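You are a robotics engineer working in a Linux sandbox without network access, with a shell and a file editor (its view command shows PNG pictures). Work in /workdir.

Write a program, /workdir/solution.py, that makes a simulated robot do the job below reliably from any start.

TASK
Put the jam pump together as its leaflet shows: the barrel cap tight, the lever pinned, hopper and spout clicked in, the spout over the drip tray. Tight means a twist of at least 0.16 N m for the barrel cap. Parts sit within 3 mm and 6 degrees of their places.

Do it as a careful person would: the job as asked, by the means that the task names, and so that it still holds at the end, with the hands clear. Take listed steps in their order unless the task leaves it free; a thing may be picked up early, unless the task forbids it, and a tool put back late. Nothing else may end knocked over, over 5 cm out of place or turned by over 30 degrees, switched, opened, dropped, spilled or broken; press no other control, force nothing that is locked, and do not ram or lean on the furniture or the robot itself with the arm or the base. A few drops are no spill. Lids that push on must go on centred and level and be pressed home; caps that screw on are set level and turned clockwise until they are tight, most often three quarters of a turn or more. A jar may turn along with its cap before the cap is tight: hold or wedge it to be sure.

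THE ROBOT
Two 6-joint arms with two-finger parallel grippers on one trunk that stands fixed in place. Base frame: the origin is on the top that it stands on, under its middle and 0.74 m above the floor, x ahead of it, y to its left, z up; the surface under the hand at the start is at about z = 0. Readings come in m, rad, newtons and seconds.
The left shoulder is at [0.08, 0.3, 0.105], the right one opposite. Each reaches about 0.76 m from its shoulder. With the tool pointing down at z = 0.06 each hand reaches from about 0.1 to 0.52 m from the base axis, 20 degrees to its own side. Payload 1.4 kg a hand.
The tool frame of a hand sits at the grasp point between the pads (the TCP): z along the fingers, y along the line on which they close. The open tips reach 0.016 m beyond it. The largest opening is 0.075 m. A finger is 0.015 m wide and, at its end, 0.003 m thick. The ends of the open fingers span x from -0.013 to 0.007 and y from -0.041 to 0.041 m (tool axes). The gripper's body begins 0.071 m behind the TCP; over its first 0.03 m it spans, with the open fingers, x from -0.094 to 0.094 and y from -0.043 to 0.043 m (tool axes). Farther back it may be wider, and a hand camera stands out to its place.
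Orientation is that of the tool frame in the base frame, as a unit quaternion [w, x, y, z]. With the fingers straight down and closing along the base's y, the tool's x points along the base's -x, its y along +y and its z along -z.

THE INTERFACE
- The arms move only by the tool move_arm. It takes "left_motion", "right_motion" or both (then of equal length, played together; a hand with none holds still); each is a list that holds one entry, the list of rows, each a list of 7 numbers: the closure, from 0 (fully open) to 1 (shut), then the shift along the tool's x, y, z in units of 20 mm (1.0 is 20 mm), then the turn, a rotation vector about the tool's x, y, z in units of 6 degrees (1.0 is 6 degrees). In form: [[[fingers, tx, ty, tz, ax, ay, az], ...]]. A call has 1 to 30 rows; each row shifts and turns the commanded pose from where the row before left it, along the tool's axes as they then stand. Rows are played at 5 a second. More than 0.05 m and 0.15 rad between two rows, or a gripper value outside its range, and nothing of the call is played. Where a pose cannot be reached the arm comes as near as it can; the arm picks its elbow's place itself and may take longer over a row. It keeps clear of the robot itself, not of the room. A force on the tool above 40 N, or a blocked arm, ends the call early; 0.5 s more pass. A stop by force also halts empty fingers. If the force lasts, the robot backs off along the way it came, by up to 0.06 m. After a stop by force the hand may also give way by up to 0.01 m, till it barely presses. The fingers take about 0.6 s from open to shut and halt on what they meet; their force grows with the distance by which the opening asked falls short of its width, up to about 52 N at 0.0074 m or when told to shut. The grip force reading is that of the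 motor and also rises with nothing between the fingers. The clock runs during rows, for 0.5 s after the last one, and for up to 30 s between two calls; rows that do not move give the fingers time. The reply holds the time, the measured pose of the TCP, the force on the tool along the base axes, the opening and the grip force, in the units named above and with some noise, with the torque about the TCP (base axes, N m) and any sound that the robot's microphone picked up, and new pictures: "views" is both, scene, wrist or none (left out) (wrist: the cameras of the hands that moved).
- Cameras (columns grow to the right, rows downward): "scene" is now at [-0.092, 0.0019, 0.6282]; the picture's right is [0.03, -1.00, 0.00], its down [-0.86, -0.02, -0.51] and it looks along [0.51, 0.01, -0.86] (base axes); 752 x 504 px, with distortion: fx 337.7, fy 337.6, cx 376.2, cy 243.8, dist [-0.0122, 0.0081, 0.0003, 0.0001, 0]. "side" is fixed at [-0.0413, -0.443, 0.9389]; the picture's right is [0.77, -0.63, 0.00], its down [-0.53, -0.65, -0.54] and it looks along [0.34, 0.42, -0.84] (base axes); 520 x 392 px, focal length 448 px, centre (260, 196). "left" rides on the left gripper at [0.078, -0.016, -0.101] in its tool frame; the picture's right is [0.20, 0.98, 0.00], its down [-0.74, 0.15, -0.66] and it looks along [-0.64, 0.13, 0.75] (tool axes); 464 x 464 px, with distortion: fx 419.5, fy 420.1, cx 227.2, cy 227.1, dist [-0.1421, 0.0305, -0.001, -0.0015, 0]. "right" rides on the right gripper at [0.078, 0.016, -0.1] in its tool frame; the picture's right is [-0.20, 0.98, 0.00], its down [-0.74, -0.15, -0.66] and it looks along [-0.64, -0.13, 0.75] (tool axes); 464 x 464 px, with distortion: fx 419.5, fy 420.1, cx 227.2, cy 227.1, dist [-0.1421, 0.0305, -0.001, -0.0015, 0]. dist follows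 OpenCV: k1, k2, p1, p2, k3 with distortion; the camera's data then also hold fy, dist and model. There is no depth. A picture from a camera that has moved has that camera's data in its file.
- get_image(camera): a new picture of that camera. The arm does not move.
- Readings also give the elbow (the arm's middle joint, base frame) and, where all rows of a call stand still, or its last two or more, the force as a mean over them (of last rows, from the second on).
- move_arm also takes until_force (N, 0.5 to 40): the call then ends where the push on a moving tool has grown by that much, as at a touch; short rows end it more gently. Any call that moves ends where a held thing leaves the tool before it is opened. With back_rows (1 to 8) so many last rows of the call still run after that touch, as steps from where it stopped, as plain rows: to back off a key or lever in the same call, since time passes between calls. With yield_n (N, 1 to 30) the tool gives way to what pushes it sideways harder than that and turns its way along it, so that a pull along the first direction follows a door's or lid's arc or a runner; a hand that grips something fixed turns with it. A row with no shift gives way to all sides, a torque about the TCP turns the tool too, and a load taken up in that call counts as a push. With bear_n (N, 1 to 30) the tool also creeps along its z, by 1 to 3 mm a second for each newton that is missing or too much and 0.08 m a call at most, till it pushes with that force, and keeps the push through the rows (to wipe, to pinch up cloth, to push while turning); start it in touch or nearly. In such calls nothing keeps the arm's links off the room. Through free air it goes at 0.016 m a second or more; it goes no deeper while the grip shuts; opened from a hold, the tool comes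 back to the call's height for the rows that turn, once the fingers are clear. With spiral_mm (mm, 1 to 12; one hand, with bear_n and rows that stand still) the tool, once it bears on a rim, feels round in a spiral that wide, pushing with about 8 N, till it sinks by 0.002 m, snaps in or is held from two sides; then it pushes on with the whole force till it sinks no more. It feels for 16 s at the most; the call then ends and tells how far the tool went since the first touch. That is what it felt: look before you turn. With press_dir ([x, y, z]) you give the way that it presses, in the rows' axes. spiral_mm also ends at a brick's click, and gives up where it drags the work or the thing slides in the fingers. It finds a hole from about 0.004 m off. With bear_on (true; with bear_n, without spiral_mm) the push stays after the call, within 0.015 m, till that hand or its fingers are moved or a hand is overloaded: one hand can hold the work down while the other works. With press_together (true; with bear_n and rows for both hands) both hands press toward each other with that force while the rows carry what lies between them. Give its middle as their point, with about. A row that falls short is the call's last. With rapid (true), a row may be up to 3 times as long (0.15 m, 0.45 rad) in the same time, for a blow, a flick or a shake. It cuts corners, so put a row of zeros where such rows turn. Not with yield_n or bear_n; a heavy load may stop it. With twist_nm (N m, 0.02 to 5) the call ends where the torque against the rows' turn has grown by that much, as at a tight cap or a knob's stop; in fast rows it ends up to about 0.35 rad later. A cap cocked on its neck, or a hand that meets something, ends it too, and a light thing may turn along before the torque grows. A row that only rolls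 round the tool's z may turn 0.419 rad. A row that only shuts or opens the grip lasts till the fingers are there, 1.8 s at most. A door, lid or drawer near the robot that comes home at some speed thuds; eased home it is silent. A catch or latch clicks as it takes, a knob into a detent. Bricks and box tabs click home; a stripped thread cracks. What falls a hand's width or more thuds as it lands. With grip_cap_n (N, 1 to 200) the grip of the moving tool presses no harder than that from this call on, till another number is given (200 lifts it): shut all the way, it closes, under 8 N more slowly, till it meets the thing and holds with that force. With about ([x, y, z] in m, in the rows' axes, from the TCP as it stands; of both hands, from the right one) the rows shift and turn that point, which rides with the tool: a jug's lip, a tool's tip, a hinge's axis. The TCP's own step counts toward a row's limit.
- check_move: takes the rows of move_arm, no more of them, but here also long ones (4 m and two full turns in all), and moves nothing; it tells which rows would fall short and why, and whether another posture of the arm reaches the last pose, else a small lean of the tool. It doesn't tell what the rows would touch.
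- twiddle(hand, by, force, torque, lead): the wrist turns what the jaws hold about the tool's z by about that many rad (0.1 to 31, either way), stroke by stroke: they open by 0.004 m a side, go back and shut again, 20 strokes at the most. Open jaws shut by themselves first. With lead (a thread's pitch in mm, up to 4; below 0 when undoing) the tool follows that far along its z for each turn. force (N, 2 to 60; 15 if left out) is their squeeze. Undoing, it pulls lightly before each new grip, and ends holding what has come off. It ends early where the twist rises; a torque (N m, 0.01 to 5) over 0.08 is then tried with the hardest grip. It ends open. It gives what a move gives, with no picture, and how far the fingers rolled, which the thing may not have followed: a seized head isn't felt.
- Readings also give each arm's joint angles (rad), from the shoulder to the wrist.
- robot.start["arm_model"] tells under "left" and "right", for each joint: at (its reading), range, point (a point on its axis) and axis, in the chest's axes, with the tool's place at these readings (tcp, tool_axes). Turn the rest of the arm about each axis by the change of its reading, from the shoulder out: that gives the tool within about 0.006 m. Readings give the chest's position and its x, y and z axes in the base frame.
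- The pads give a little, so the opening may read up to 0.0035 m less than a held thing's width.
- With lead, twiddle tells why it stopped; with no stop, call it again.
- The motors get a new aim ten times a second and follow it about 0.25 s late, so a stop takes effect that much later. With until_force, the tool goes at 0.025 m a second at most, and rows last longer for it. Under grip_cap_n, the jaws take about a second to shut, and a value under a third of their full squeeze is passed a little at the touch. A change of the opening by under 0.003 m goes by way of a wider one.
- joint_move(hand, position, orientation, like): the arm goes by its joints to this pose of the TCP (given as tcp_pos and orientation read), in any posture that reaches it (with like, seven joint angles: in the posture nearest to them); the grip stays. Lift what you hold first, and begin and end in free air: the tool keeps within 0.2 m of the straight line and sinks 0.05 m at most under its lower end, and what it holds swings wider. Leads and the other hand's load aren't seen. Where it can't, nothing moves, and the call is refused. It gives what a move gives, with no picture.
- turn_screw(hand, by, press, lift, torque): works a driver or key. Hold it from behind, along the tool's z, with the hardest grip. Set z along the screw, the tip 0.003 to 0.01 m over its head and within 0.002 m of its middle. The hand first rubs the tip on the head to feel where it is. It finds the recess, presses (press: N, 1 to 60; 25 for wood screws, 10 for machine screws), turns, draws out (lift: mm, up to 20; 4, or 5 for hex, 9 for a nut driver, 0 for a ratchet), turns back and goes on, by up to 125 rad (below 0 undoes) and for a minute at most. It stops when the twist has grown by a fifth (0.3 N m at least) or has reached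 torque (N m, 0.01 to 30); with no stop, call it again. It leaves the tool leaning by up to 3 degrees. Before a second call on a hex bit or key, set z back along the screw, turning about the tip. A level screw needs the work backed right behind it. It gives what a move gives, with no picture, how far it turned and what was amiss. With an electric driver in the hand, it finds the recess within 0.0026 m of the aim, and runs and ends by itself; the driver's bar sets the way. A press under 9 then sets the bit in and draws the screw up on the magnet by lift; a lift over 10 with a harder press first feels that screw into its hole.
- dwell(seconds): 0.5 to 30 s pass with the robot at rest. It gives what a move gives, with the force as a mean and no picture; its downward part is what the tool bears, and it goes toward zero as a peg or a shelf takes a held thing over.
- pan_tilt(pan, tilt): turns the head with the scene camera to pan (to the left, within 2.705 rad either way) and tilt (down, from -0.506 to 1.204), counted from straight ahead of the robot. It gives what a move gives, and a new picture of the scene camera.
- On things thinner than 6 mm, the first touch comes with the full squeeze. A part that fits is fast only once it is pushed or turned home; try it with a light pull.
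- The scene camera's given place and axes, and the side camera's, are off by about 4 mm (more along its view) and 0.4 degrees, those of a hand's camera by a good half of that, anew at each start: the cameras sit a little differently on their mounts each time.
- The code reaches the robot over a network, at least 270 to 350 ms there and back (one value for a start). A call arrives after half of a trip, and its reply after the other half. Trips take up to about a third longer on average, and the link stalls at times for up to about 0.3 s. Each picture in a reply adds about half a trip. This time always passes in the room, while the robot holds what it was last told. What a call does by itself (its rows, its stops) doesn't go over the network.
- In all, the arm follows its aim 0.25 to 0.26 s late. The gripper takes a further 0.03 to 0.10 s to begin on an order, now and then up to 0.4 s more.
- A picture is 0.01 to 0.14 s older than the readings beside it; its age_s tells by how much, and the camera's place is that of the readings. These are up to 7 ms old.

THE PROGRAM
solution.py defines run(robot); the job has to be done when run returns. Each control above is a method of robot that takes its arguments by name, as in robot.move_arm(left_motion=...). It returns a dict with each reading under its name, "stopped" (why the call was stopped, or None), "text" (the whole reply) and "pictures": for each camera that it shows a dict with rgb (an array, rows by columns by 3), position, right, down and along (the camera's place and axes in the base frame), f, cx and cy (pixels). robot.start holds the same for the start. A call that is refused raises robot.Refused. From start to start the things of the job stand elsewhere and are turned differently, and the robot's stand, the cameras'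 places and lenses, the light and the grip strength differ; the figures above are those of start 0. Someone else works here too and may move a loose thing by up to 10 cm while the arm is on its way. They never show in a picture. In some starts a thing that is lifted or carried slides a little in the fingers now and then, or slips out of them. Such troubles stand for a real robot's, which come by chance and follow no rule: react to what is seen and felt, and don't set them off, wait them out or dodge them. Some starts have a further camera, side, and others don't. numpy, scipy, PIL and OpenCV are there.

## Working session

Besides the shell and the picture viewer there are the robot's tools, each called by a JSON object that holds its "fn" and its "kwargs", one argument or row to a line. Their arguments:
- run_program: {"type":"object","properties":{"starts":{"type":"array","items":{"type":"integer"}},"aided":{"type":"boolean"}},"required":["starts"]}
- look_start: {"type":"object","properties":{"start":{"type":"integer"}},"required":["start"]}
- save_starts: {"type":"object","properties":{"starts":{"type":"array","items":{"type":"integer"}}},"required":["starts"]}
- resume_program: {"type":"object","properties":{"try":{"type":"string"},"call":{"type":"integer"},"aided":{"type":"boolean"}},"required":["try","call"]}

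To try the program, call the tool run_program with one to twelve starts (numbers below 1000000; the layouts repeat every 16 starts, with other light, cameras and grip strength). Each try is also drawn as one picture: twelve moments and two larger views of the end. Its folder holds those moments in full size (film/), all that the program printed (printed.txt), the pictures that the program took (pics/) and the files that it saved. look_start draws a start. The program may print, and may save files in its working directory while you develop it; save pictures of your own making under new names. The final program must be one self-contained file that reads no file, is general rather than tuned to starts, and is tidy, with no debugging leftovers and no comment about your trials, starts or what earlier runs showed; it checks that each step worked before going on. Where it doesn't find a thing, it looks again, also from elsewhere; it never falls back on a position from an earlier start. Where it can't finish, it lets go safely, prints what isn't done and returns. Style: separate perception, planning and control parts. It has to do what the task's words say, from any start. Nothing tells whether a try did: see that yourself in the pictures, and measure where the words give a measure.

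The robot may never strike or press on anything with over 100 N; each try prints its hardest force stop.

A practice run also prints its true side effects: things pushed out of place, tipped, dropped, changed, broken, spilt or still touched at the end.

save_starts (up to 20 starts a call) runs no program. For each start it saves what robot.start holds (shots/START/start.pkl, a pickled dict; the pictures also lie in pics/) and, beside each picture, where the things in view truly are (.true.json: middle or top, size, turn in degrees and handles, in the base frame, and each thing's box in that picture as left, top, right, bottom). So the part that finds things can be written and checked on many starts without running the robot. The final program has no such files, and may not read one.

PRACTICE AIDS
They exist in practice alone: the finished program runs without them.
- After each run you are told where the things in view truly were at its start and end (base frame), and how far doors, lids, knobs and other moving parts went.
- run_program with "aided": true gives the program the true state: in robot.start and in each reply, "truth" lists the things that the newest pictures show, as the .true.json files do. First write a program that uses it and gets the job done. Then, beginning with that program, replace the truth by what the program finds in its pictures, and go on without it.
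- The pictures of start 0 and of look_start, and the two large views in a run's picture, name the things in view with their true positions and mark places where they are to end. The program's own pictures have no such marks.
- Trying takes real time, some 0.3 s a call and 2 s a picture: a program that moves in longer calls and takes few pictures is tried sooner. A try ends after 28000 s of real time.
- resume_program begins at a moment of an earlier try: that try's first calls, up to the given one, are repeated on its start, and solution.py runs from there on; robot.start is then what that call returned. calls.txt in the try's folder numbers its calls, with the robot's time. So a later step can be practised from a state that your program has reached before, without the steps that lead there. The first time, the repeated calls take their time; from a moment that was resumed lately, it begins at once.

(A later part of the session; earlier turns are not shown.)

```bash
cd /workdir; sed -n 520,600p src/60_job.py; cat src/22_parts.py src/42_steps.py
```

```text
                arm.relax()
                arm.withdraw()

    def _next_move(self, step):
        """A held part goes on to the pump, unless that has failed with this grasp; a pinched one changes hands."""
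        name = next(filter(None, map(self.belief.held, HANDS)), None)
        if name is None:
            return self.planner.next_move(step)
        onward = functools.partial(self.planner.next_move, step)
        aside = functools.partial(self.planner.put_aside, STEP[name], self.belief.where(step.name)[:3, 3])
        across = functools.partial(self.planner.hand_over, STEP[name])
        if self.belief.parents[name] == self.pinching:
            plans = [across]
        else:
            plans = [aside, across] if name != step.name else [aside, onward, across] if self.grasp_failed else [onward, across]
        return next((move for move in (plan() for plan in plans) if move.rating > 0), Move(STEP[name]))

    def _advance(self, step):
        """Makes one move toward a step; returns whether the step is then done."""
        self.scout.glance()
        if self.finder.has_new_loss or step.name in self.finder.missing:
            self.scout.search()
        if step.name in self.finder.missing and self._turns_up_in_place(step):
            return True
        move = self._next_move(step)
        if move.rating <= 0:
            raise Trouble(f"there is no way to move the {move.step.name}")
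        if self.belief.parents[move.step.name] != move.hand:
            if move.meeting is None:
                self.pinching = None if move.carries else move.hand
            self.hands.take(move)
            self.grasp_failed = False
        if move.rest is not None:
            self.hands.put_aside(move.hand, move.rest)
        return move.carries and move.rest is None and self._fit(move.hand, step)

    def _turns_up_in_place(self, step):
        """Looks on the pump for a part that is not on the table; returns whether there is no more to do for it."""
        self.belief.put(step.name, "base", step.home, spread(3, 4))
        sits = self.scout.inspect(step)
        if sits is None and not self.fittings:
            raise Gone(step.name)
        if sits is None:
            print(f"The {step.name} went home by feel and lies nowhere else, but the cameras do not show it.")
        return sits is None or (sits and (self.fittings > 0 or not step.push))

    def _fit(self, hand, step):
        fast = self.hands.fit(hand, step)
        self.fittings += fast
        sits = self.scout.inspect(step, hand, 1.4 ** max(self.fittings - 1, 0))
        if sits is None:
            raise Gone(step.name)
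        if not (sits and fast):
            raise Trouble(f"the {step.name} is not home")
        return True

    def _finish(self):
        """Puts down what is still held and takes the hands away."""
        for hand, last_try in itertools.product(HANDS, (False, True)):
            with contextlib.suppress(Trouble):
                self._recover()
                name = self.belief.held(hand)
                move = name and self.planner.put_aside(STEP[name])
                if move and move.rating > 0 and not last_try:
                    self.hands.put_aside(hand, move.rest)
                elif move:
                    self.hands.lower(hand)
                self.hands.park(hand)


def run(robot):
    Job(robot).run()
# ======================================================================================
# The pump's parts. Each frame lies on the table under its part; the base's x points to its back.
# ======================================================================================

NECK, BARREL, SOCKET, HINGE, TRAY_BAY = (54.3, 52.3), (5.3, -52.1), (-9.9, 14.2), (80.7, -52.1), (-63.3, 13.1)
HINGE_HEIGHT = 149.0


def base_shape():
    s = Shape(2.5, "red")
    s.slab(-98, 98, -98, 98, 0.7, 10.7, 4)
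    s.colour = None
    s.slab(-24.7, 91.3, -87.9, 87.9, 10.7, 59.7, 1.5)
    s.rectangle(-94.1, -32.5, -38.8, 65, 16.7, trim=1)
    s.rectangle(-92.1, -34.5, -36.8, 63, 16.7, trim=1)
    s.spacing, deck = 2.0, 59.7
    s.drum(*NECK, 27, deck, 76.8, rims=[(27, 76.8), (27, deck)])
    s.drum(*NECK, 22.9, 76.8, 92.3, rims=[(22.9, 92.3), (17.6, 91.6)])
    s.drum(*BARREL, 19.2, deck, 110, rims=[(18, 111.9), (15.2, 111.9), (19.2, deck)])
    s.drum(*SOCKET, 13, deck, 74.6, rims=[(12.8, 74.6), (8.7, 74.6), (13, deck)])
    front, back, right, left, floor, top = 68.9, 96.0, -65.8, -38.3, 140.0, 165.1
    s.box(front, back, right, left, deck, floor)
    s.line((front, right, floor), (front, left, floor))
    s.line((front, right, deck), (front, left, deck))
    for y, inward in ((right, 1), (left, -1)):
        s.box(front, back, *sorted((y, y + 7.2 * inward)), floor, top)
        s.line((front, y, deck), (front, y, top))
        s.line((back, y, deck), (back, y, top))
        s.line((front, y + 7.2 * inward, floor), (front, y + 7.2 * inward, top - 3))
        s.line((front, y, top), (back, y, top))
        s.line((front, y + 4.8 * inward, top), (back, y + 4.8 * inward, top))
        s.line((front, y, deck), (back - 5, y, deck))
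        s.circle((HINGE[0], y, HINGE_HEIGHT), 4.3, EY)
    return s


def tray_shape():
    s = Shape(2.0, "grey")
    s.rounded_rectangle(26.2, 48.2, 6.7, 17)
    s.rounded_rectangle(25.0, 47.0, 5.5, 17)
    s.rounded_rectangle(25.4, 47.5, 6.7, 0)
    s.box(-25.2, 25.2, -47.2, 47.2, 0, 16.5)
    return s


def ball_shape():
    s = Shape(colour="red")
    s.sphere((0, 0, 8), 7.8)
    return s


def cage_shape():
    s = Shape(1.2, "blue")
    s.drum(0, 0, 17.4, 0, 6.5, rims=[(17.4, 6.5), (17.4, 1.5)])
    s.drum(0, 0, 5.9, 6.5, 29, rims=[(5.4, 30)])
    return s


def piston_shape():
    s = Shape(1.2, "grey")
    s.drum(0, 0, 12.9, 1, 14.7, rims=[(12.9, 14.7), (12.8, 1.1), (13, 6.1), (13, 8.4)])
    s.colour = None
    s.drum(0, 0, 4.95, 14.7, 79, rims=[(3.9, 80)])
    return s


def cap_shape():
    s = Shape(1.5, "gold")
    s.drum(0, 0, 24.7, 0, 14, rims=[(24.7, 0), (21.9, 0)])
    s.drum(0, 0, 23.9, 14, 18, rims=[(23.9, 18)])
    s.spacing = 1.0
    s.circle((0, 0, 18), 5.3)
    return s


def lever_shape():
    """Its origin is under the hole; the handle points along -x."""
    s = Shape(2.0, "grey")
    s.box(-101.4, 9.8, -5.85, 5.85, 0, 17.7)
    s.rectangle(-101.4, 9.8, -5.85, 5.85, 17.7, trim=0.5)
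    for y in (-5.85, 5.85):
        s.line((-101.4, y, 0.2), (9.8, y, 0.2))
        s.line((9.8, y, 0), (9.8, y, 17.7))
        s.circle((0, y, 9), 4.5, EY)
    s.colour = "black"
    s.rod((-150, 0, 9), (-102, 0, 9), 8.8)
    s.circle((-152.5, 0, 9), 7.4, EX)
    s.circle((-101.4, 0, 9), 8.8, EX)
    return s


def pin_shape():
    """Its origin is under the head's inner face; the shaft points along y."""
    s = Shape(1.2, "grey")
    corners = [(10.9 * math.cos(k * math.pi / 3), 9.5 + 10.9 * math.sin(k * math.pi / 3)) for k in range(6)]
    for k, (x, z) in enumerate(corners):
        s.line((x, -21, z), (x, 0, z), trim=1.5)
        for y in (-21, 0):
            s.line((x, y, z), (corners[k - 1][0], y, corners[k - 1][1]), trim=1)
    s.rod((0, 0, 9.5), (0, 29.5, 9.5), 3.9)
    s.limb((0, 29.5, 9.5), (0, 33.1, 9.5), 3.9, 2.3)
    s.circle((0, 33.1, 9.5), 2.3, EY)
    s.colour = "red"
    s.cylinder((0, -21, 9.5), (0, 0, 9.5), 9.8)
    return s


def spout_shape():
    """Its origin is under the stem; the tube points along -x."""
    s = Shape(1.5, "grey")
    s.drum(0, 0, 11.1, 13.5, 38.8, rims=[(9.65, 39.6), (11.1, 13.5)])
    s.drum(0, 0, 7.05, 0, 13.5, rims=[(7.05, 1.5)])
    root, bend, tip = (-11, 0, 30.5), (-35, 0, 31.2), (-59.7, 0, 35)
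    s.rod(root, bend, 3.7)
    s.limb(bend, tip, 3.55, 2.75)
    s.cylinder(bend, tip, 2.75)
    s.circle(tip, 2.75, unit(np.subtract(tip, bend)))
    return s


def hopper_shape():
    s = Shape(2.0, "blue")
    s.drum(0, 0, 26.8, 0, 19.5, rims=[(26.8, 0), (26.8, 19.5), (23.1, 19.5)])
    s.opaque, s.colour = 1, None
    s.limb((0, 0, 19.5), (0, 0, 64), 27.6, 46.1)
    s.drum(0, 0, 46.1, 64, 104, rims=[(47.1, 104), (42.9, 104)])
    s.cylinder((0, 0, 19.5), (0, 0, 42), 35)
    s.cylinder((0, 0, 42), (0, 0, 64), 44)
    return s


def lid_shape():
    s = Shape(2.0, "blue")
    s.drum(0, 0, 47.6, 7.5, 10.4, rims=[(47.6, 7.7), (47.6, 10.4)])
    s.cylinder((0, 0, 0), (0, 0, 7.5), 41)
    s.spacing = 1.2
    s.drum(0, 0, 6.8, 14, 23.7)
    s.drum(0, 0, 10.7, 23.7, 32.5, rims=[(10.7, 23.7), (10.5, 33)])
    return s


def add_board(s, right, left):
    """A board that leans back on its easel, with its lower edge along y."""
    s.solid(False, pose(np.array([75, (right + left) / 2, 132.5]) * MM, rot(EY * math.atan2(146, 263))),
            np.array([3, (left - right) / 2, 151]) * MM)
    s.box(146, 193, right, left, 0, 255)
    s.box(75, 146, right, left, 0, 130)


def leaflet_shape():
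    """Its origin is under the middle of the board's lower edge."""
    s = Shape(6.0)
    corners = [(0, -210, 2), (0, 210, 2), (146, 210, 265), (146, -210, 265)]
    for k in range(4):
        s.line(corners[k - 1], corners[k], trim=3)
    add_board(s, -210, 210)
    return s


SHAPES = {"base": base_shape(), "tray": tray_shape(), "ball": ball_shape(), "cage": cage_shape(),
          "piston": piston_shape(), "cap": cap_shape(), "lever": lever_shape(), "pin": pin_shape(),
          "spout": spout_shape(), "hopper": hopper_shape(), "lid": lid_shape(), "leaflet": leaflet_shape()}


def lying(name, about_x=0.0, about_y=0.0):
    """The pose of a part that has been tipped by such angles, in degrees, and lies on the table round the origin."""
    frame = turn(EY, about_y * DEG) @ turn(EX, about_x * DEG)
    points = apply(frame, np.concatenate([corners for _, corners in SHAPES[name].patches]))
    return shifted(frame, -np.r_[(points.min(0) + points.max(0))[:2] / 2, points[:, 2].min()])


TOPPLED = {"cage": [(0, 116)], "piston": [(0, 97)], "cap": [(0, 180), (0, 90)], "lever": [(90, 0)],
           "pin": [(90, 0)], "spout": [(90, -7.7), (-90, -7.7)], "hopper": [(0, 71), (0, 180)], "lid": [(0, 180), (0, 149)]}
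TOPPLED = {name: [lying(name, *angles) for angles in TOPPLED.get(name, ())] for name in SHAPES}
ROUND_AXIS = {"ball": EZ, "cage": EZ, "piston": EZ, "cap": EZ, "hopper": EZ, "lid": EZ}
# ======================================================================================
# Planning, part 2: the leaflet's steps, and the grasps that serve for them
# ======================================================================================

DOWN = np.diag([-1.0, 1.0, -1.0])
PITCHES = np.arange(-20, 46, 5) * DEG
STANDOFF = 0.045


def turns_about(axis, point=(0, 0, 0), count=24):
    middle = pose(np.array(point) * MM)
    return np.array([middle @ turn(axis, 2 * math.pi * k / count) @ inv(middle) for k in range(count)])


ROUND, HALF_TURN, FIXED = turns_about(EZ), turns_about(EZ, count=2), turns_about(EZ, count=1)
ANY_WAY = np.array([spin @ pose(8 * MM * EZ) @ turn(EY, 20 * DEG - pitch) @ pose(-8 * MM * EZ)
                    for spin in ROUND for pitch in PITCHES])


def grasps(point, floor, azimuths=(0,), pitches=PITCHES, worth=(1.0, 1.0)):
    """Tool poses in a part's frame, with their worth for carrying and for fitting it.

    The fingers point at point and end at the height floor.
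    """
    out = []
    for azimuth, pitch in itertools.product(azimuths, pitches):
        axes = rot(EZ * azimuth * DEG) @ rot(-EY * pitch) @ DOWN
        height = floor + 16 * math.cos(pitch) + 7 * abs(math.sin(pitch))
        out.append((pose((point + axes[:, 2] * (height - point[2]) / axes[2, 2]) * MM, axes), worth))
    return out


def seat(place, height):
    return pose(np.array([*place, height]) * MM)


@dataclasses.dataclass
class Step:
    """How one part is held and where it goes; lengths in m, forces in N."""
    name: str
    goal: np.ndarray           # its pose in the base's frame
    entry: float               # how far before the goal it is still free of the pump
    inside: float              # how far before the goal it has surely found its opening
    grasps: list
    width: float               # its width between the pads
    turns: np.ndarray          # the turns that leave it as it lies
    goal_turns: np.ndarray     # the turns that it may have at the goal
    squeeze: float = 20.0
    push: float = 4.0
    spare: float = 0.024       # how much wider than the part the fingers come down
    way: tuple = (0, 0, -1)    # the direction in which it goes in
    tip: tuple = (0, 0, 0)     # the point of it that meets the pump
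    hollow: float = 0.0        # how far the fingers follow it into an opening
    sinks: float = 0.0         # how far beyond the goal it ends, by its weight or on its thread
    clicks: bool = False

    @property
    def loose(self):
        return self.width + (0.004 if self.hollow else 0.009)

    @property
    def wide(self):
        return min(self.width + self.spare, FULL_OPENING)

    @property
    def entered(self):
        """How far before the goal it may be let go."""
        return min(self.inside, 0.012)

    @property
    def home(self):
        return shifted(self.goal, self.sinks * np.array(self.way))

    def misfit(self, placed):
        """How far a pose in the base's frame is short of the goal, beside the way to it, and turned from it."""
        way, off = np.array(self.way), apply(placed, self.tip) - apply(self.goal, self.tip)
        if len(self.goal_turns) > 2:
            angle = math.acos(np.clip(way @ placed[:3, :3] @ way, -1, 1))
        else:
            angle = min(gap(self.goal @ spin, placed)[1] for spin in self.goal_turns)
        return -off @ way, np.linalg.norm(off - (off @ way) * way), angle

    def has_entered(self, belief):
        """Whether the part is so far in that it may be let go."""
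        short, beside, angle = self.misfit(inv(belief.where("base")) @ belief.where(self.name))
        return -self.sinks - 0.01 < short < self.entered and beside < 0.005 and angle < 20 * DEG


LEVER_GRASPS = [grasp for x, worth in ((-55, 1.0), (-85, 0.7), (-30, 0.7), (-118, 0.45))
                for grasp in grasps((x, 0, 10), 3, (0, 180), worth=(worth, worth))]
PIN_GRASPS = grasps((0, -13, 9.5), 2.5, (90,)) + grasps((0, -13, 9.5), 2.5, (-90,), worth=(1.0, 0.7))
LEVER_SHORT = 0.004            # the lever comes down this far before the fork's rear stop
STEPS = [
    Step("tray", seat(TRAY_BAY, 11), 0.012, 0.0035, grasps((0, 47.6, 11), 5, (0, 180)) + grasps((25.6, 0, 11), 5, (90, -90)),
         0.0012, HALF_TURN, HALF_TURN, spare=0.016),
    Step("ball", seat(NECK, 84), 0.016, 0.0, grasps((0, 0, 8), 2.2, pitches=[20 * DEG]), 0.016, ANY_WAY, ANY_WAY,
         squeeze=10, push=0, hollow=0.009, sinks=0.024),
    Step("cage", seat(NECK, 78), 0.019, 0.009, grasps((0, 0, 24), 16), 0.0118, ROUND, ROUND, hollow=0.005),
    Step("piston", seat(BARREL, 60), 0.057, 0.046, grasps((0, 0, 70), 59), 0.0099, ROUND, ROUND, squeeze=30, push=8),
    Step("cap", seat(BARREL, 105), 0.028, 0.0035, grasps((0, 0, 10), 3, pitches=PITCHES[7:13]), 0.0494, ROUND, ROUND,
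         squeeze=16, sinks=0.006),
    Step("lever", seat(HINGE, 140), 0.030, 0.015, LEVER_GRASPS, 0.0117, FIXED, FIXED, squeeze=45, tip=(-0.01, 0, 0)),
    Step("pin", seat((HINGE[0], -65.8), HINGE_HEIGHT - 9.5), 0.038, 0.028, PIN_GRASPS, 0.0205,
         FIXED, turns_about(EY, (0, 0, 9.5), 36), squeeze=35, push=16, way=(0, 1, 0), tip=(0, 0.03, 0.0095)),
    Step("spout", seat(SOCKET, 62), 0.0175, 0.0063, grasps((0, 0, 30), 19, (0, 15, -15, 180, 165, -165)), 0.0218,
         FIXED, FIXED, squeeze=50, push=15, clicks=True),
    Step("hopper", seat(NECK, 78), 0.020, 0.009, grasps((0, 45, 96), 86, (0, 180)), 0.0042, ROUND, ROUND,
         squeeze=52, push=15, spare=0.014, clicks=True),
    Step("lid", seat(NECK, 175), 0.0115, 0.003, grasps((0, 0, 28), 17), 0.0214, ROUND, ROUND, squeeze=30, push=10),
]
STEP = {step.name: step for step in STEPS}
SPOUT_RESTS = [STEP["spout"].goal @ turn(EZ, angle * DEG) for angle in (-30, 30, -50, 50, -70, 70, -90, -105, 140, 160, 180)]

# Where a toppled part can be pinched and still leave room for its usual grasp: the point, the part's axis there,
# whether the pads close along that axis rather than across it, and the width.
PINCHES = {"cage": [((0, 0, 2), EZ, False, 0.0348)],
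           "piston": [((0, 0, 8), EZ, False, 0.0258), ((0, 0, 30), EZ, False, 0.0099)],
           "cap": [((0, 0, 8), EZ, False, 0.0494)],
           "lever": [((x, 0, 9), EZ, True, 0.0177) for x in (-15, -125)],
           "pin": [((0, 24, 9.5), EY, False, 0.0078)],
           "spout": [((-40, 0, 32), EX, False, 0.0069)],
           "hopper": [((0, 0, 9), EZ, False, 0.0536)]}


def pinch_steps(step, lying):
    """For each place at which the toppled part can be pinched from above, the step with such grasps."""
    for point, axis, along, width in PINCHES.get(step.name, ()):
        point, axis = apply(lying, np.array(point) * MM) / MM, lying[:3, :3] @ axis
        heading = math.atan2(axis[1], axis[0]) / DEG
        azimuths = heading + np.arange(0, 360, 30 if abs(axis[2]) > 0.9 else 180) + 90 * along
        pinch = dataclasses.replace(step, width=width, spare=0.02, squeeze=35, hollow=0.0, turns=FIXED)
        fingers = arm_spheres("left", np.tile(np.eye(4), (7, 1, 1)), pinch.wide)[:FINGERS_END]
        tools = [inv(lying) @ tool for tool, _ in grasps(point, max(2.0, point[2] - 11), azimuths, PITCHES[::2])]
        pinch.grasps = [(tool, (1, 1)) for tool in tools
                        if (SHAPES[step.name].distance(apply(tool, fingers)) - SPHERE_RADII[:FINGERS_END]).min() > 0.004]
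        if pinch.grasps and not (along and abs(axis[2]) > 0.4):
            yield pinch
```

```bash
cd /workdir; cat src/30_edges.py src/32_belief.py src/34_tracking.py
```

```text
# ======================================================================================
# Perception, part 1: pictures, and fitting shapes to their edges
# ======================================================================================

MAP_BORDER = 110


class Picture:
    """One picture with its lens and the camera's place as the robot reads it."""

    def __init__(self, data, camera=None):
        self.camera = camera
        self.rgb = np.asarray(data["rgb"])[..., :3]
        self.height, self.width = self.rgb.shape[:2]
        self.focal = np.array([data["f"], data.get("fy", data["f"])])
        self.centre = np.array([data["cx"], data["cy"]])
        self.dist = np.array(data.get("dist", np.zeros(5)), float)
        axes = np.array([data["right"], data["down"], data["along"]]).T
        self.frame = pose(data["position"], Rotation.from_matrix(axes).as_matrix())
        self.blocked = np.zeros(self.rgb.shape[:2], bool)
        self.tone = cv2.GaussianBlur(np.log(self.rgb.astype(np.float32) + 22), (0, 0), 0.7)
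        self._edge_maps = None

    def project(self, points):
        """Pixels of points that are given in the camera's axes."""
        depth = np.maximum(points[..., 2], 1e-3)
        x, y = np.clip(points[..., 0] / depth, -1.5, 1.5), np.clip(points[..., 1] / depth, -1.5, 1.5)
        k1, k2, p1, p2, _ = self.dist
        r2 = x * x + y * y
        gain = 1 + r2 * (k1 + k2 * r2)
        return np.stack([x * gain + 2 * p1 * x * y + p2 * (r2 + 2 * x * x),
                         y * gain + p1 * (r2 + 2 * y * y) + 2 * p2 * x * y], -1) * self.focal + self.centre

    def rays(self, pixels):
        """Directions, in the camera's axes, of pixels."""
        matrix = np.array([[self.focal[0], 0, self.centre[0]], [0, self.focal[1], self.centre[1]], [0, 0, 1]])
        flat = cv2.undistortPoints(np.asarray(pixels, float).reshape(-1, 1, 2), matrix, self.dist)[:, 0]
        return np.c_[flat, np.ones(len(flat))]

    def shows(self, pixels, border=3):
        """Which pixels lie in the picture and are not covered by the hand."""
        size = np.array([self.width, self.height])
        inside = ((pixels >= border) & (pixels <= size - 1 - border)).all(-1)
        index = np.clip(np.rint(pixels).astype(int), 0, size - 1)
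        return inside & ~self.blocked[index[..., 1], index[..., 0]]

    def forget_edges(self):
        self._edge_maps = None

    def edge_maps(self):
        """Edge strength, from 0 to 1, across each of eight directions, with an empty border."""
        if self._edge_maps is None:
            gx = cv2.Sobel(self.tone, cv2.CV_32F, 1, 0, scale=0.125)
            gy = cv2.Sobel(self.tone, cv2.CV_32F, 0, 1, scale=0.125)
            xx, yy, xy = (gx * gx).mean(2), (gy * gy).mean(2), (gx * gy).mean(2)
            size = strength(np.sqrt(xx + yy)) * ~self.blocked
            maps = []
            for angle in np.arange(8) * math.pi / 8:
                c, s = math.cos(angle), math.sin(angle)
                share = (c * c * xx + 2 * c * s * xy + s * s * yy) / (xx + yy + 1e-9)
                maps.append((size * share ** 3).astype(np.float32))
            self._edge_maps = np.pad(maps, ((0, 0), (MAP_BORDER, MAP_BORDER), (MAP_BORDER, MAP_BORDER)))
        return self._edge_maps


def strength(gradient):
    return gradient ** 2 / (gradient ** 2 + 0.022 ** 2)


def seen_edges(picture, shape, placed, others=()):
    """The shape's visible edge points, with their pixels and normals, when it is placed so in the camera's axes."""
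    back = inv(placed)
    points, tangents = shape.edges_from(back[:3, 3])
    local = apply(placed, points)
    pixels = picture.project(local)
    ahead = picture.project(apply(placed, points + 1e-4 * tangents)) - pixels
    length = np.linalg.norm(ahead, axis=1)
    keep = picture.shows(pixels) & (local[:, 2] > 0.02) & (length * local[:, 2] > 0.2e-4 * picture.focal[0])
    keep[keep] = ~shape.hides(points[keep], back[:3, 3], -0.5 * MM)
    for other, other_placed, grow in others:
        other_back = inv(other_placed)
        keep[keep] = ~other.hides(apply(other_back, local[keep]), other_back[:3, 3], grow)
    normals = np.c_[-ahead[keep, 1], ahead[keep, 0]] / length[keep, None]
    return points[keep], pixels[keep], normals, keep


def nearest_edges(picture, pixels, normals, sigma):
    """For each pixel the offset along its normal to the likeliest edge, and that edge's weight."""
    steps = np.arange(-math.ceil(5 * sigma) - 3, math.ceil(5 * sigma) + 4) * 0.5
    profile = 0
    for slide in (-1.2, 0.0, 1.2):
        base = pixels + slide * np.c_[normals[:, 1], -normals[:, 0]]
        grid = (base[:, None] + steps[None, :, None] * normals[:, None]).astype(np.float32)
        profile = profile + cv2.remap(picture.tone, grid, None, cv2.INTER_LINEAR, borderMode=cv2.BORDER_REPLICATE)
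    slope = np.sqrt(((profile[:, 3:] - profile[:, :-3]) ** 2).mean(2)) / 4.5
    steps = steps[:-3] + 0.75
    before, here, after = slope[:, :-2], slope[:, 1:-1], slope[:, 2:]
    offset = steps[1:-1] + 0.25 * (before - after) / np.minimum(before - 2 * here + after, -1e-9)
    weight = np.where((here >= before) & (here > after), strength(here) * np.exp(-0.5 * (offset / sigma) ** 2), 0)
    best = weight.argmax(1)
    rows = np.arange(len(pixels))
    found = weight[rows, best] > 0
    return np.where(found, offset[rows, best], 0), weight[rows, best]


def edge_jacobian(picture, placed, points, normals):
    """How far each edge pixel moves along its normal for a small motion of the shape in its own axes."""
    local = apply(placed, points)
    pixels = picture.project(local)
    slope = np.stack([((picture.project(local + 1e-5 * axis) - pixels) * normals).sum(1) for axis in np.eye(3)], 1)
    slope = slope @ placed[:3, :3] / 1e-5
    return np.c_[slope, np.cross(points, slope)]


class Fit:
    """A shape's pose in the camera's axes, what the picture tells about it, and how well the edges agree."""

    def __init__(self, placed, information, support, count):
        self.placed, self.information, self.support, self.count = placed, information, support, count
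        self.surprise = 0.0


def refine(picture, shape, start, expected, covariance, others=(), sigmas=(3, 3, 2, 2, 1.4, 1.0, 1.0)):
    """Pulls the shape onto the edges near start, held back by a prior on its pose."""
    placed, prior = start, np.linalg.inv(covariance)
    information, support, count = np.zeros((6, 6)), 0.0, 0
    for sigma in sigmas:
        points, pixels, normals, _ = seen_edges(picture, shape, placed, others)
        count = len(points)
        if count < 8:
            return Fit(placed, np.zeros((6, 6)), 0.0, count)
        offset, weight = nearest_edges(picture, pixels, normals, sigma)
        jacobian = edge_jacobian(picture, placed, points, normals)
        weighted = jacobian.T * weight / (1.0 + count / 150)
        information = weighted @ jacobian
        step = np.linalg.solve(information + prior, weighted @ offset + prior @ log6(inv(placed) @ expected))
        placed, support = placed @ exp6(step), weight.mean()
    return Fit(placed, information, support, count)


def slide_over(plane, pixels, reach, most=300):
    """The mean of a bordered map under the pixels, for each shift of them by up to reach."""
    total = np.zeros((2 * reach + 1, 2 * reach + 1), np.float32)
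    pick = np.linspace(0, len(pixels) - 1, min(len(pixels), most)).astype(int)
    for k, (x, y) in zip(pick, np.rint(pixels[pick]).astype(int) + MAP_BORDER - reach):
        total += plane(k)[y:y + 2 * reach + 1, x:x + 2 * reach + 1]
    return total / max(len(pick), 1)


def best_shifts(picture, shape, placed, reach, others=(), count=3, bonus=0.0):
    """The best (score, pose) when the shape's outline is slid over the picture by up to reach pixels."""
    points, pixels, normals, _ = seen_edges(picture, shape, placed, others)
    if len(points) < 8:
        return []
    maps = picture.edge_maps()
    bins = np.rint(np.arctan2(normals[:, 1], normals[:, 0]) * 8 / math.pi).astype(int) % 8
    score = cv2.GaussianBlur(slide_over(lambda k: maps[bins[k]], pixels, reach) + bonus, (0, 0), 1.0)
    rows, columns = np.nonzero(score == ndimage.maximum_filter(score, 7))
    middle = apply(placed, points.mean(0))
    pixel, out = picture.project(middle), []
    for k in np.argsort(-score[rows, columns])[:count]:
        ray = picture.rays(pixel + (columns[k] - reach, rows[k] - reach))[0]
        out.append((float(score[rows[k], columns[k]]), shifted(placed, ray * middle[2] - middle)))
    return out


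def start_poses(picture, shape, expected, covariance, others):
    """Poses that cover the ways in which the outline may be deformed, and how far it may be shifted in pixels."""
    points, pixels, _, _ = seen_edges(picture, shape, expected, others)
    if len(points) < 8:
        return [], 0
    root = np.linalg.cholesky(covariance)
    moved = np.array([picture.project(apply(expected @ exp6(column), points)) - pixels for column in root.T])
    slide = moved.mean(1)
    ways, sizes, _ = np.linalg.svd((moved - slide[:, None]).reshape(6, -1) / math.sqrt(len(points)), full_matrices=False)
    counts = np.minimum(np.floor(sizes[:3] / 1.1), (3, 2, 1))
    grid = itertools.product(*(np.arange(-n, n + 1) * 2.6 / (n + 0.5) for n in counts))
    reach = min(MAP_BORDER, int(3.2 * np.linalg.norm(slide, 2)) + 5)
    return [expected @ exp6(root @ ways[:, :3] @ np.array(g)) for g in grid], reach


def locate(picture, shape, expected, covariance, others=()):
    """The best fit of a shape whose pose in the camera's axes is roughly known; None if it is out of view."""
    starts, reach = start_poses(picture, shape, expected, covariance, others)
    if not starts:
        return None
    found = sorted((hit for start in starts for hit in best_shifts(picture, shape, start, reach, others)),
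                   key=lambda hit: -hit[0])
    prior = np.linalg.inv(covariance)
    fits = [refine(picture, shape, start, expected, covariance, others)
            for start in [expected] + [placed for _, placed in found[:3]]]
    most = max(fit.count for fit in fits) + 1
    for fit in fits:
        offset = log6(inv(expected) @ fit.placed)
        fit.surprise = math.sqrt(offset @ prior @ offset)
    return max(fits, key=lambda fit: fit.support * (fit.count / most) ** 0.3 - 0.004 * fit.surprise ** 2)


# ======================================================================================
# Perception, part 2: a Kalman filter over the arms' errors, the cameras' mounts and the things' poses
# ======================================================================================

OFFSET, SLOP, FLEX, ROOT = slice(0, 6), slice(6, 12), slice(12, 18), slice(18, 24)
SLOP_SPREAD = np.array([0.13, 0.07, 0.09, 0.1, 0.1, 0.12]) * DEG


def on_table(shift, angle):
    """Covariance of a thing that stands on the table, from mm and degrees."""
    return spread(np.array([shift, shift, 0.15]), np.array([0.05, 0.05, angle]))


class ArmModel:
    """Where an arm truly is for given joint readings."""

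    def __init__(self, hand, errors):
        self.hand, self.offsets, self.flex = hand, errors[OFFSET] + errors[SLOP], errors[FLEX]
        foot = pose(arm_root(hand))
        self.root = foot @ exp6(errors[ROOT]) @ inv(foot)

    def torques(self, q):
        return gravity_torques(self.hand, link_frames(self.hand, q))

    def frames(self, q, load=0.0):
        return self.root @ link_frames(self.hand, q + self.offsets + self.flex * (self.torques(q) + load))

    def tool(self, q, load=0.0):
        return self.frames(q, load)[..., 6, :, :]

    def joints(self, tool, load=0.0):
        """The readings that put the tool at these true poses; NaN where there are none."""
        q = inverse(self.hand, inv(self.root) @ tool) - self.offsets
        return q - self.flex * (self.torques(q) + load)


def arm_prior(hand):
    """Mean and covariance of an arm's errors; in a usual posture they nearly cancel at the fingertips."""
    mean = np.zeros(24)
    mean[FLEX] = np.array([0, 0.035, 0.08, 0.4, 0.7, 0]) * DEG
    root = np.diag(np.r_[np.array([0.8, 0.8, 1.3, 3.2, 1.8, 2.6]) * DEG, SLOP_SPREAD,
                         np.array([0.01, 0.025, 0.06, 0.15, 0.3, 0.01]) * DEG,
                         np.array([5, 5, 4]) * MM, np.array([0.5, 0.6, 0.02]) * DEG])
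    frames = link_frames(hand, np.array([0.3, 0.45, 1.45, 1.2, 0, 0]))
    root[18:21, OFFSET] = -arm_jacobian(hand, frames, frames[6, :3, 3])[:3] @ root[OFFSET, OFFSET]
    return mean, root @ root.T


class Belief:
    """Each thing hangs on a parent: the room (None), a hand or another thing."""

    def __init__(self):
        self.mean, self.covariance = np.zeros(0), np.zeros((0, 0))
        self.slots, self.parents, self.nominal = {}, {}, {}
        self.joints, self.openings = {}, dict.fromkeys(HANDS, FULL_OPENING)
        for hand in HANDS:
            self._reset(hand, *arm_prior(hand))
            self.put(hand + " camera", hand, CAMERA_MOUNT[hand], spread(np.array([1.8, 1.8, 2.5]), 0.25))
        self.put("head", None, pose(), spread(0.01, 0.001))
        self.put("scene camera", "head", pose(), spread(np.array([3.5, 3.5, 5]), 0.4))

    def _reset(self, name, mean, covariance):
        if name not in self.slots:
            self.slots[name] = slice(len(self.mean), len(self.mean) + len(mean))
            self.mean, self.covariance = np.r_[self.mean, mean], np.pad(self.covariance, (0, len(mean)))
        slot = self.slots[name]
        self.covariance[slot], self.covariance[:, slot] = 0, 0
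        self.mean[slot], self.covariance[slot, slot] = mean, covariance

    def put(self, name, parent, frame, covariance):
        self._reset(name, np.zeros(6), covariance)
        self.parents[name], self.nominal[name] = parent, frame

    def forget(self, name):
        self.parents.pop(name, None)

    def loosen(self, name, covariance):
        self.covariance[self.slots[name], self.slots[name]] += covariance

    def things(self):
        return [name for name in SHAPES if name in self.parents]

    def held(self, hand):
        return next((name for name in self.things() if self.parents[name] == hand), None)

    def arm(self, hand):
        return ArmModel(hand, self.mean[self.slots[hand]].copy())

    def read(self, hand, q):
        """Takes new joint readings; the joints' play is drawn anew as far as they have moved."""
        moved = np.abs(q - self.joints.get(hand, q)).max()
        self.joints[hand] = q
        if moved > 0.2 * DEG:
            kept = 0.9 * math.exp(-moved / 0.5)
            index = np.arange(len(self.mean))[self.slots[hand]][SLOP]
            self.mean[index] *= kept
            self.covariance[index] *= kept
            self.covariance[:, index] *= kept
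            self.covariance[index, index] += (1 - kept ** 2) * SLOP_SPREAD ** 2

    def local(self, name):
        return self.nominal[name] @ exp6(self.mean[self.slots[name]])

    def where(self, name):
        if name is None:
            return pose()
        if name in HANDS:
            return self.arm(name).tool(self.joints[name])
        return self.where(self.parents[name]) @ self.local(name)

    def _linearise(self, name, joints):
        """A pose in the room, and its small motion in the room's axes for a change of the state."""
        if name is None:
            return pose(), np.zeros((6, len(self.mean)))
        if name in HANDS:
            model, jacobian = self.arm(name), np.zeros((6, len(self.mean)))
            frames = model.frames(joints[name])
            twists = arm_jacobian(name, frames, np.zeros(3))
            jacobian[:, self.slots[name]] = np.c_[twists, twists, twists * model.torques(joints[name]),
                                                  adjoint(pose(arm_root(name)))]
            return frames[6], jacobian
        parent, jacobian = self._linearise(self.parents[name], joints)
        frame = parent @ self.local(name)
        jacobian[:, self.slots[name]] += adjoint(frame)
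        return frame, jacobian

    def relative(self, viewer, name, joints=None):
        """A thing's pose as seen from a viewer, and its small motion in its own axes for a change of the state."""
        joints = {**self.joints, **(joints or {})}
        (eye, eye_jacobian), (frame, jacobian) = self._linearise(viewer, joints), self._linearise(name, joints)
        return inv(eye) @ frame, adjoint(inv(frame)) @ (jacobian - eye_jacobian)

    def expect(self, viewer, name, joints=None):
        placed, jacobian = self.relative(viewer, name, joints)
        return placed, jacobian @ self.covariance @ jacobian.T

    def update(self, camera, name, fit, floor):
        """Takes in a fit that was made with this belief, widened by floor, as its prior."""
        before = self.mean.copy()
        for _ in range(3):
            placed, jacobian = self.relative(camera, name)
            cross = self.covariance @ jacobian.T
            expected = jacobian @ cross + floor
            surprise = log6(inv(placed) @ fit.placed) + jacobian @ (self.mean - before)
            self.mean = before + cross @ np.linalg.solve(expected, surprise)
        shrink = cross @ np.linalg.solve(fit.information @ expected + np.eye(6), fit.information) @ cross.T
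        self.covariance -= (shrink + shrink.T) / 2


# ======================================================================================
# Perception, part 3: following known things in new pictures
# ======================================================================================

LEAST_SUPPORT = 0.56
FAINT = {"spout": 0.12}  # so much less is asked of a part that mirrors the table


def finger_shape():
    """The sharp edges of the open fingers, as the hand's own camera sees them."""
    s = Shape(1.5)
    for sign in (-1, 1):
        inner = sign * FULL_OPENING / 2 / MM
        tip, knee = (6.35, inner + 2.07 * sign, 16), (8.06, inner + 6.24 * sign, -13.95)
        s.line(tip, knee, trim=2)
        s.line(knee, (9, inner + 20.95 * sign, -51.55), trim=4)
        s.line(tip, (6.35, inner, 16), trim=0.3)
        s.line((6.35, inner, 16), (-7.56, inner, 16), trim=1.5)
        s.line((-7.56, inner, 16), (-42, inner + 0.6 * sign, -30.7), trim=3)
    return s


def gripper_mask(picture, mount, opening, margin=4):
    """The pixels of a wrist picture that the fingers and their rail cover."""
    pieces = [np.array([(x, y, z) for x, z in ((12, -61), (12, -75), (-3, -61)) for y in np.linspace(-70, 70, 15)])]
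    for sign in (-1, 1):
        slices = [np.array([(x, sign * (opening / 2 / MM + y), z)
                            for x, y in ((back, 0), (front, 0), (front, thick), (back, 0.3 * thick))])
                  for z, back, front, thick in FINGER_SLICES]
        pieces += [np.r_[a, b] for a, b in zip(slices, slices[1:])]
    mask = np.zeros(picture.rgb.shape[:2], np.uint8)
    for piece in pieces:
        corners = np.rint(picture.project(apply(inv(mount), piece * MM))).astype(np.int32)
        cv2.fillConvexPoly(mask, cv2.convexHull(corners), 1)
    return cv2.dilate(mask, cv2.getStructuringElement(cv2.MORPH_ELLIPSE, (2 * margin + 1, 2 * margin + 1))) > 0


def arms_mask(picture, belief):
    """The pixels that the arms cover, but for the hand that the camera rides on."""
    grid = np.moveaxis(np.mgrid[1.5:picture.height:4, 1.5:picture.width:4][::-1], 0, -1)
    rays, back = picture.rays(grid), inv(belief.where(picture.camera))
    rays, covered = rays / np.linalg.norm(rays, axis=1, keepdims=True), np.zeros(len(rays), bool)
    for hand in HANDS:
        first = FOREARM_END if belief.parents[picture.camera] == hand else 0
        centres = apply(back, arm_spheres(hand, belief.arm(hand).frames(belief.joints[hand]), belief.openings[hand]))
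        tangents = np.sqrt(np.maximum((centres ** 2).sum(1) - (SPHERE_RADII + 10 * MM) ** 2, 0))
        covered |= (rays @ centres[first:].T > tangents[first:]).any(1)
    return cv2.resize(covered.reshape(grid.shape[:2]).astype(np.float32), (picture.width, picture.height)) > 0.3


def fit_floor(name, placed):
    """What a fit may be off by, however many edges agree: mostly along the line of sight."""
    sight = np.r_[inv(placed)[:3, 3], 0, 0, 0] * (0.003 if name == "base" else 0.008)
    return spread(0.2, 0.12) + np.outer(sight, sight)


class Tracker:
    """Fits shapes to pictures where the belief expects them, and hands good fits back to it."""

    def __init__(self, belief):
        self.belief = belief

    def occluders(self, camera, name, placed):
        """The things that may stand between the camera and the named one."""
        back, out = inv(self.belief.where(camera)), []
        middle, radius = self._ball(name, placed)
        for other in self.belief.things():
            other_placed = back @ self.belief.where(other)
            other_middle, other_radius = self._ball(other, other_placed)
            share = np.clip(other_middle @ middle / (middle @ middle), 0, 1)
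            if other != name and np.linalg.norm(other_middle - share * middle) < other_radius + share * radius:
                out.append((SHAPES[other], other_placed, -MM if self.belief.parents[name] == other else MM))
        holder = self.belief.parents[name]
        if holder in HANDS and holder != self.belief.parents[camera]:
            out.append((gripper_shape(self.belief.openings[holder]), back @ self.belief.where(holder), MM))
        return out

    @staticmethod
    def _ball(name, placed):
        low, high = SHAPES[name].bounds
        return apply(placed, (low + high) / 2), np.linalg.norm(high - low) / 2

    def fit(self, picture, name, wider=0.0):
        expected, covariance = self.belief.expect(picture.camera, name)
        return locate(picture, SHAPES[name], expected, covariance + fit_floor(name, expected) + wider,
                      self.occluders(picture.camera, name, expected))

    def _accept(self, picture, name, fit, least_points, least_support):
        if fit is None or fit.count < (10 if name == "ball" else least_points) or fit.surprise > 5.5 \
                or fit.support < least_support - FAINT.get(name, 0):
            return None
        self.belief.update(picture.camera, name, fit, fit_floor(name, fit.placed))
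        return fit

    def follow(self, picture, name, least_points=25, least_support=LEAST_SUPPORT):
        """Returns the fit if the picture shows the thing about where it is believed to be."""
        return self._accept(picture, name, self.fit(picture, name), least_points, least_support)

    def misses(self, picture, name):
        """Whether the picture should show the thing where it is believed to be, and clearly does not."""
        fit = self.fit(picture, name)
        return bool(fit) and fit.count >= 20 and (fit.support < 0.53 - FAINT.get(name, 0) or fit.surprise > 5.5)

    def follow_held(self, picture, name, slide):
        """Follows a held part; it is taken to have slid only where the picture speaks against its staying put."""
        fit = self.fit(picture, name)
        if fit and fit.count >= 30 and (fit.support < 0.68 or fit.surprise > 3):
            slid = self.fit(picture, name, slide)
            if slid.support > max(fit.support + (0.07 if fit.surprise < 4 else -0.02), 0.58):
                self.belief.loosen(name, slide)
                fit = slid
        return self._accept(picture, name, fit, 25, LEAST_SUPPORT)

    def fits_along(self, picture, name, places, covariance):
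        """One fit for each of the places, given in the base's frame, at which a part may sit on the pump."""
        base, fits = self.belief.relative(picture.camera, "base")[0], []
        others = self.occluders(picture.camera, name, base @ places[0])
        for placed in base @ places:
            fits.append(refine(picture, SHAPES[name], placed, placed, covariance + fit_floor(name, placed), others))
        return fits

    def follow_all(self, picture, but=()):
        """Follows the other things that are well in view and not yet well known."""
        for name in self.belief.things():
            expected, covariance = self.belief.expect(picture.camera, name)
            middle, _ = self._ball(name, expected)
            if name not in but and 0.05 < middle[2] < 0.45 and picture.shows(picture.project(middle)) \
                    and np.trace(covariance[:3, :3]) > (0.8 * MM) ** 2:
                self.follow(picture, name, least_points=40, least_support=0.62)

    def follow_fingers(self, picture, hand):
        """Finds how the camera sits on its mount from a picture of the fully open fingers."""
        picture.blocked = np.zeros_like(picture.blocked)
        expected, covariance = self.belief.expect(picture.camera, hand)
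        floor = spread(0.3, 0.3)
        fit = locate(picture, finger_shape(), expected, covariance + floor)
        if fit and fit.support > LEAST_SUPPORT and fit.surprise < 4.5:
            self.belief.update(picture.camera, hand, fit, floor)
```

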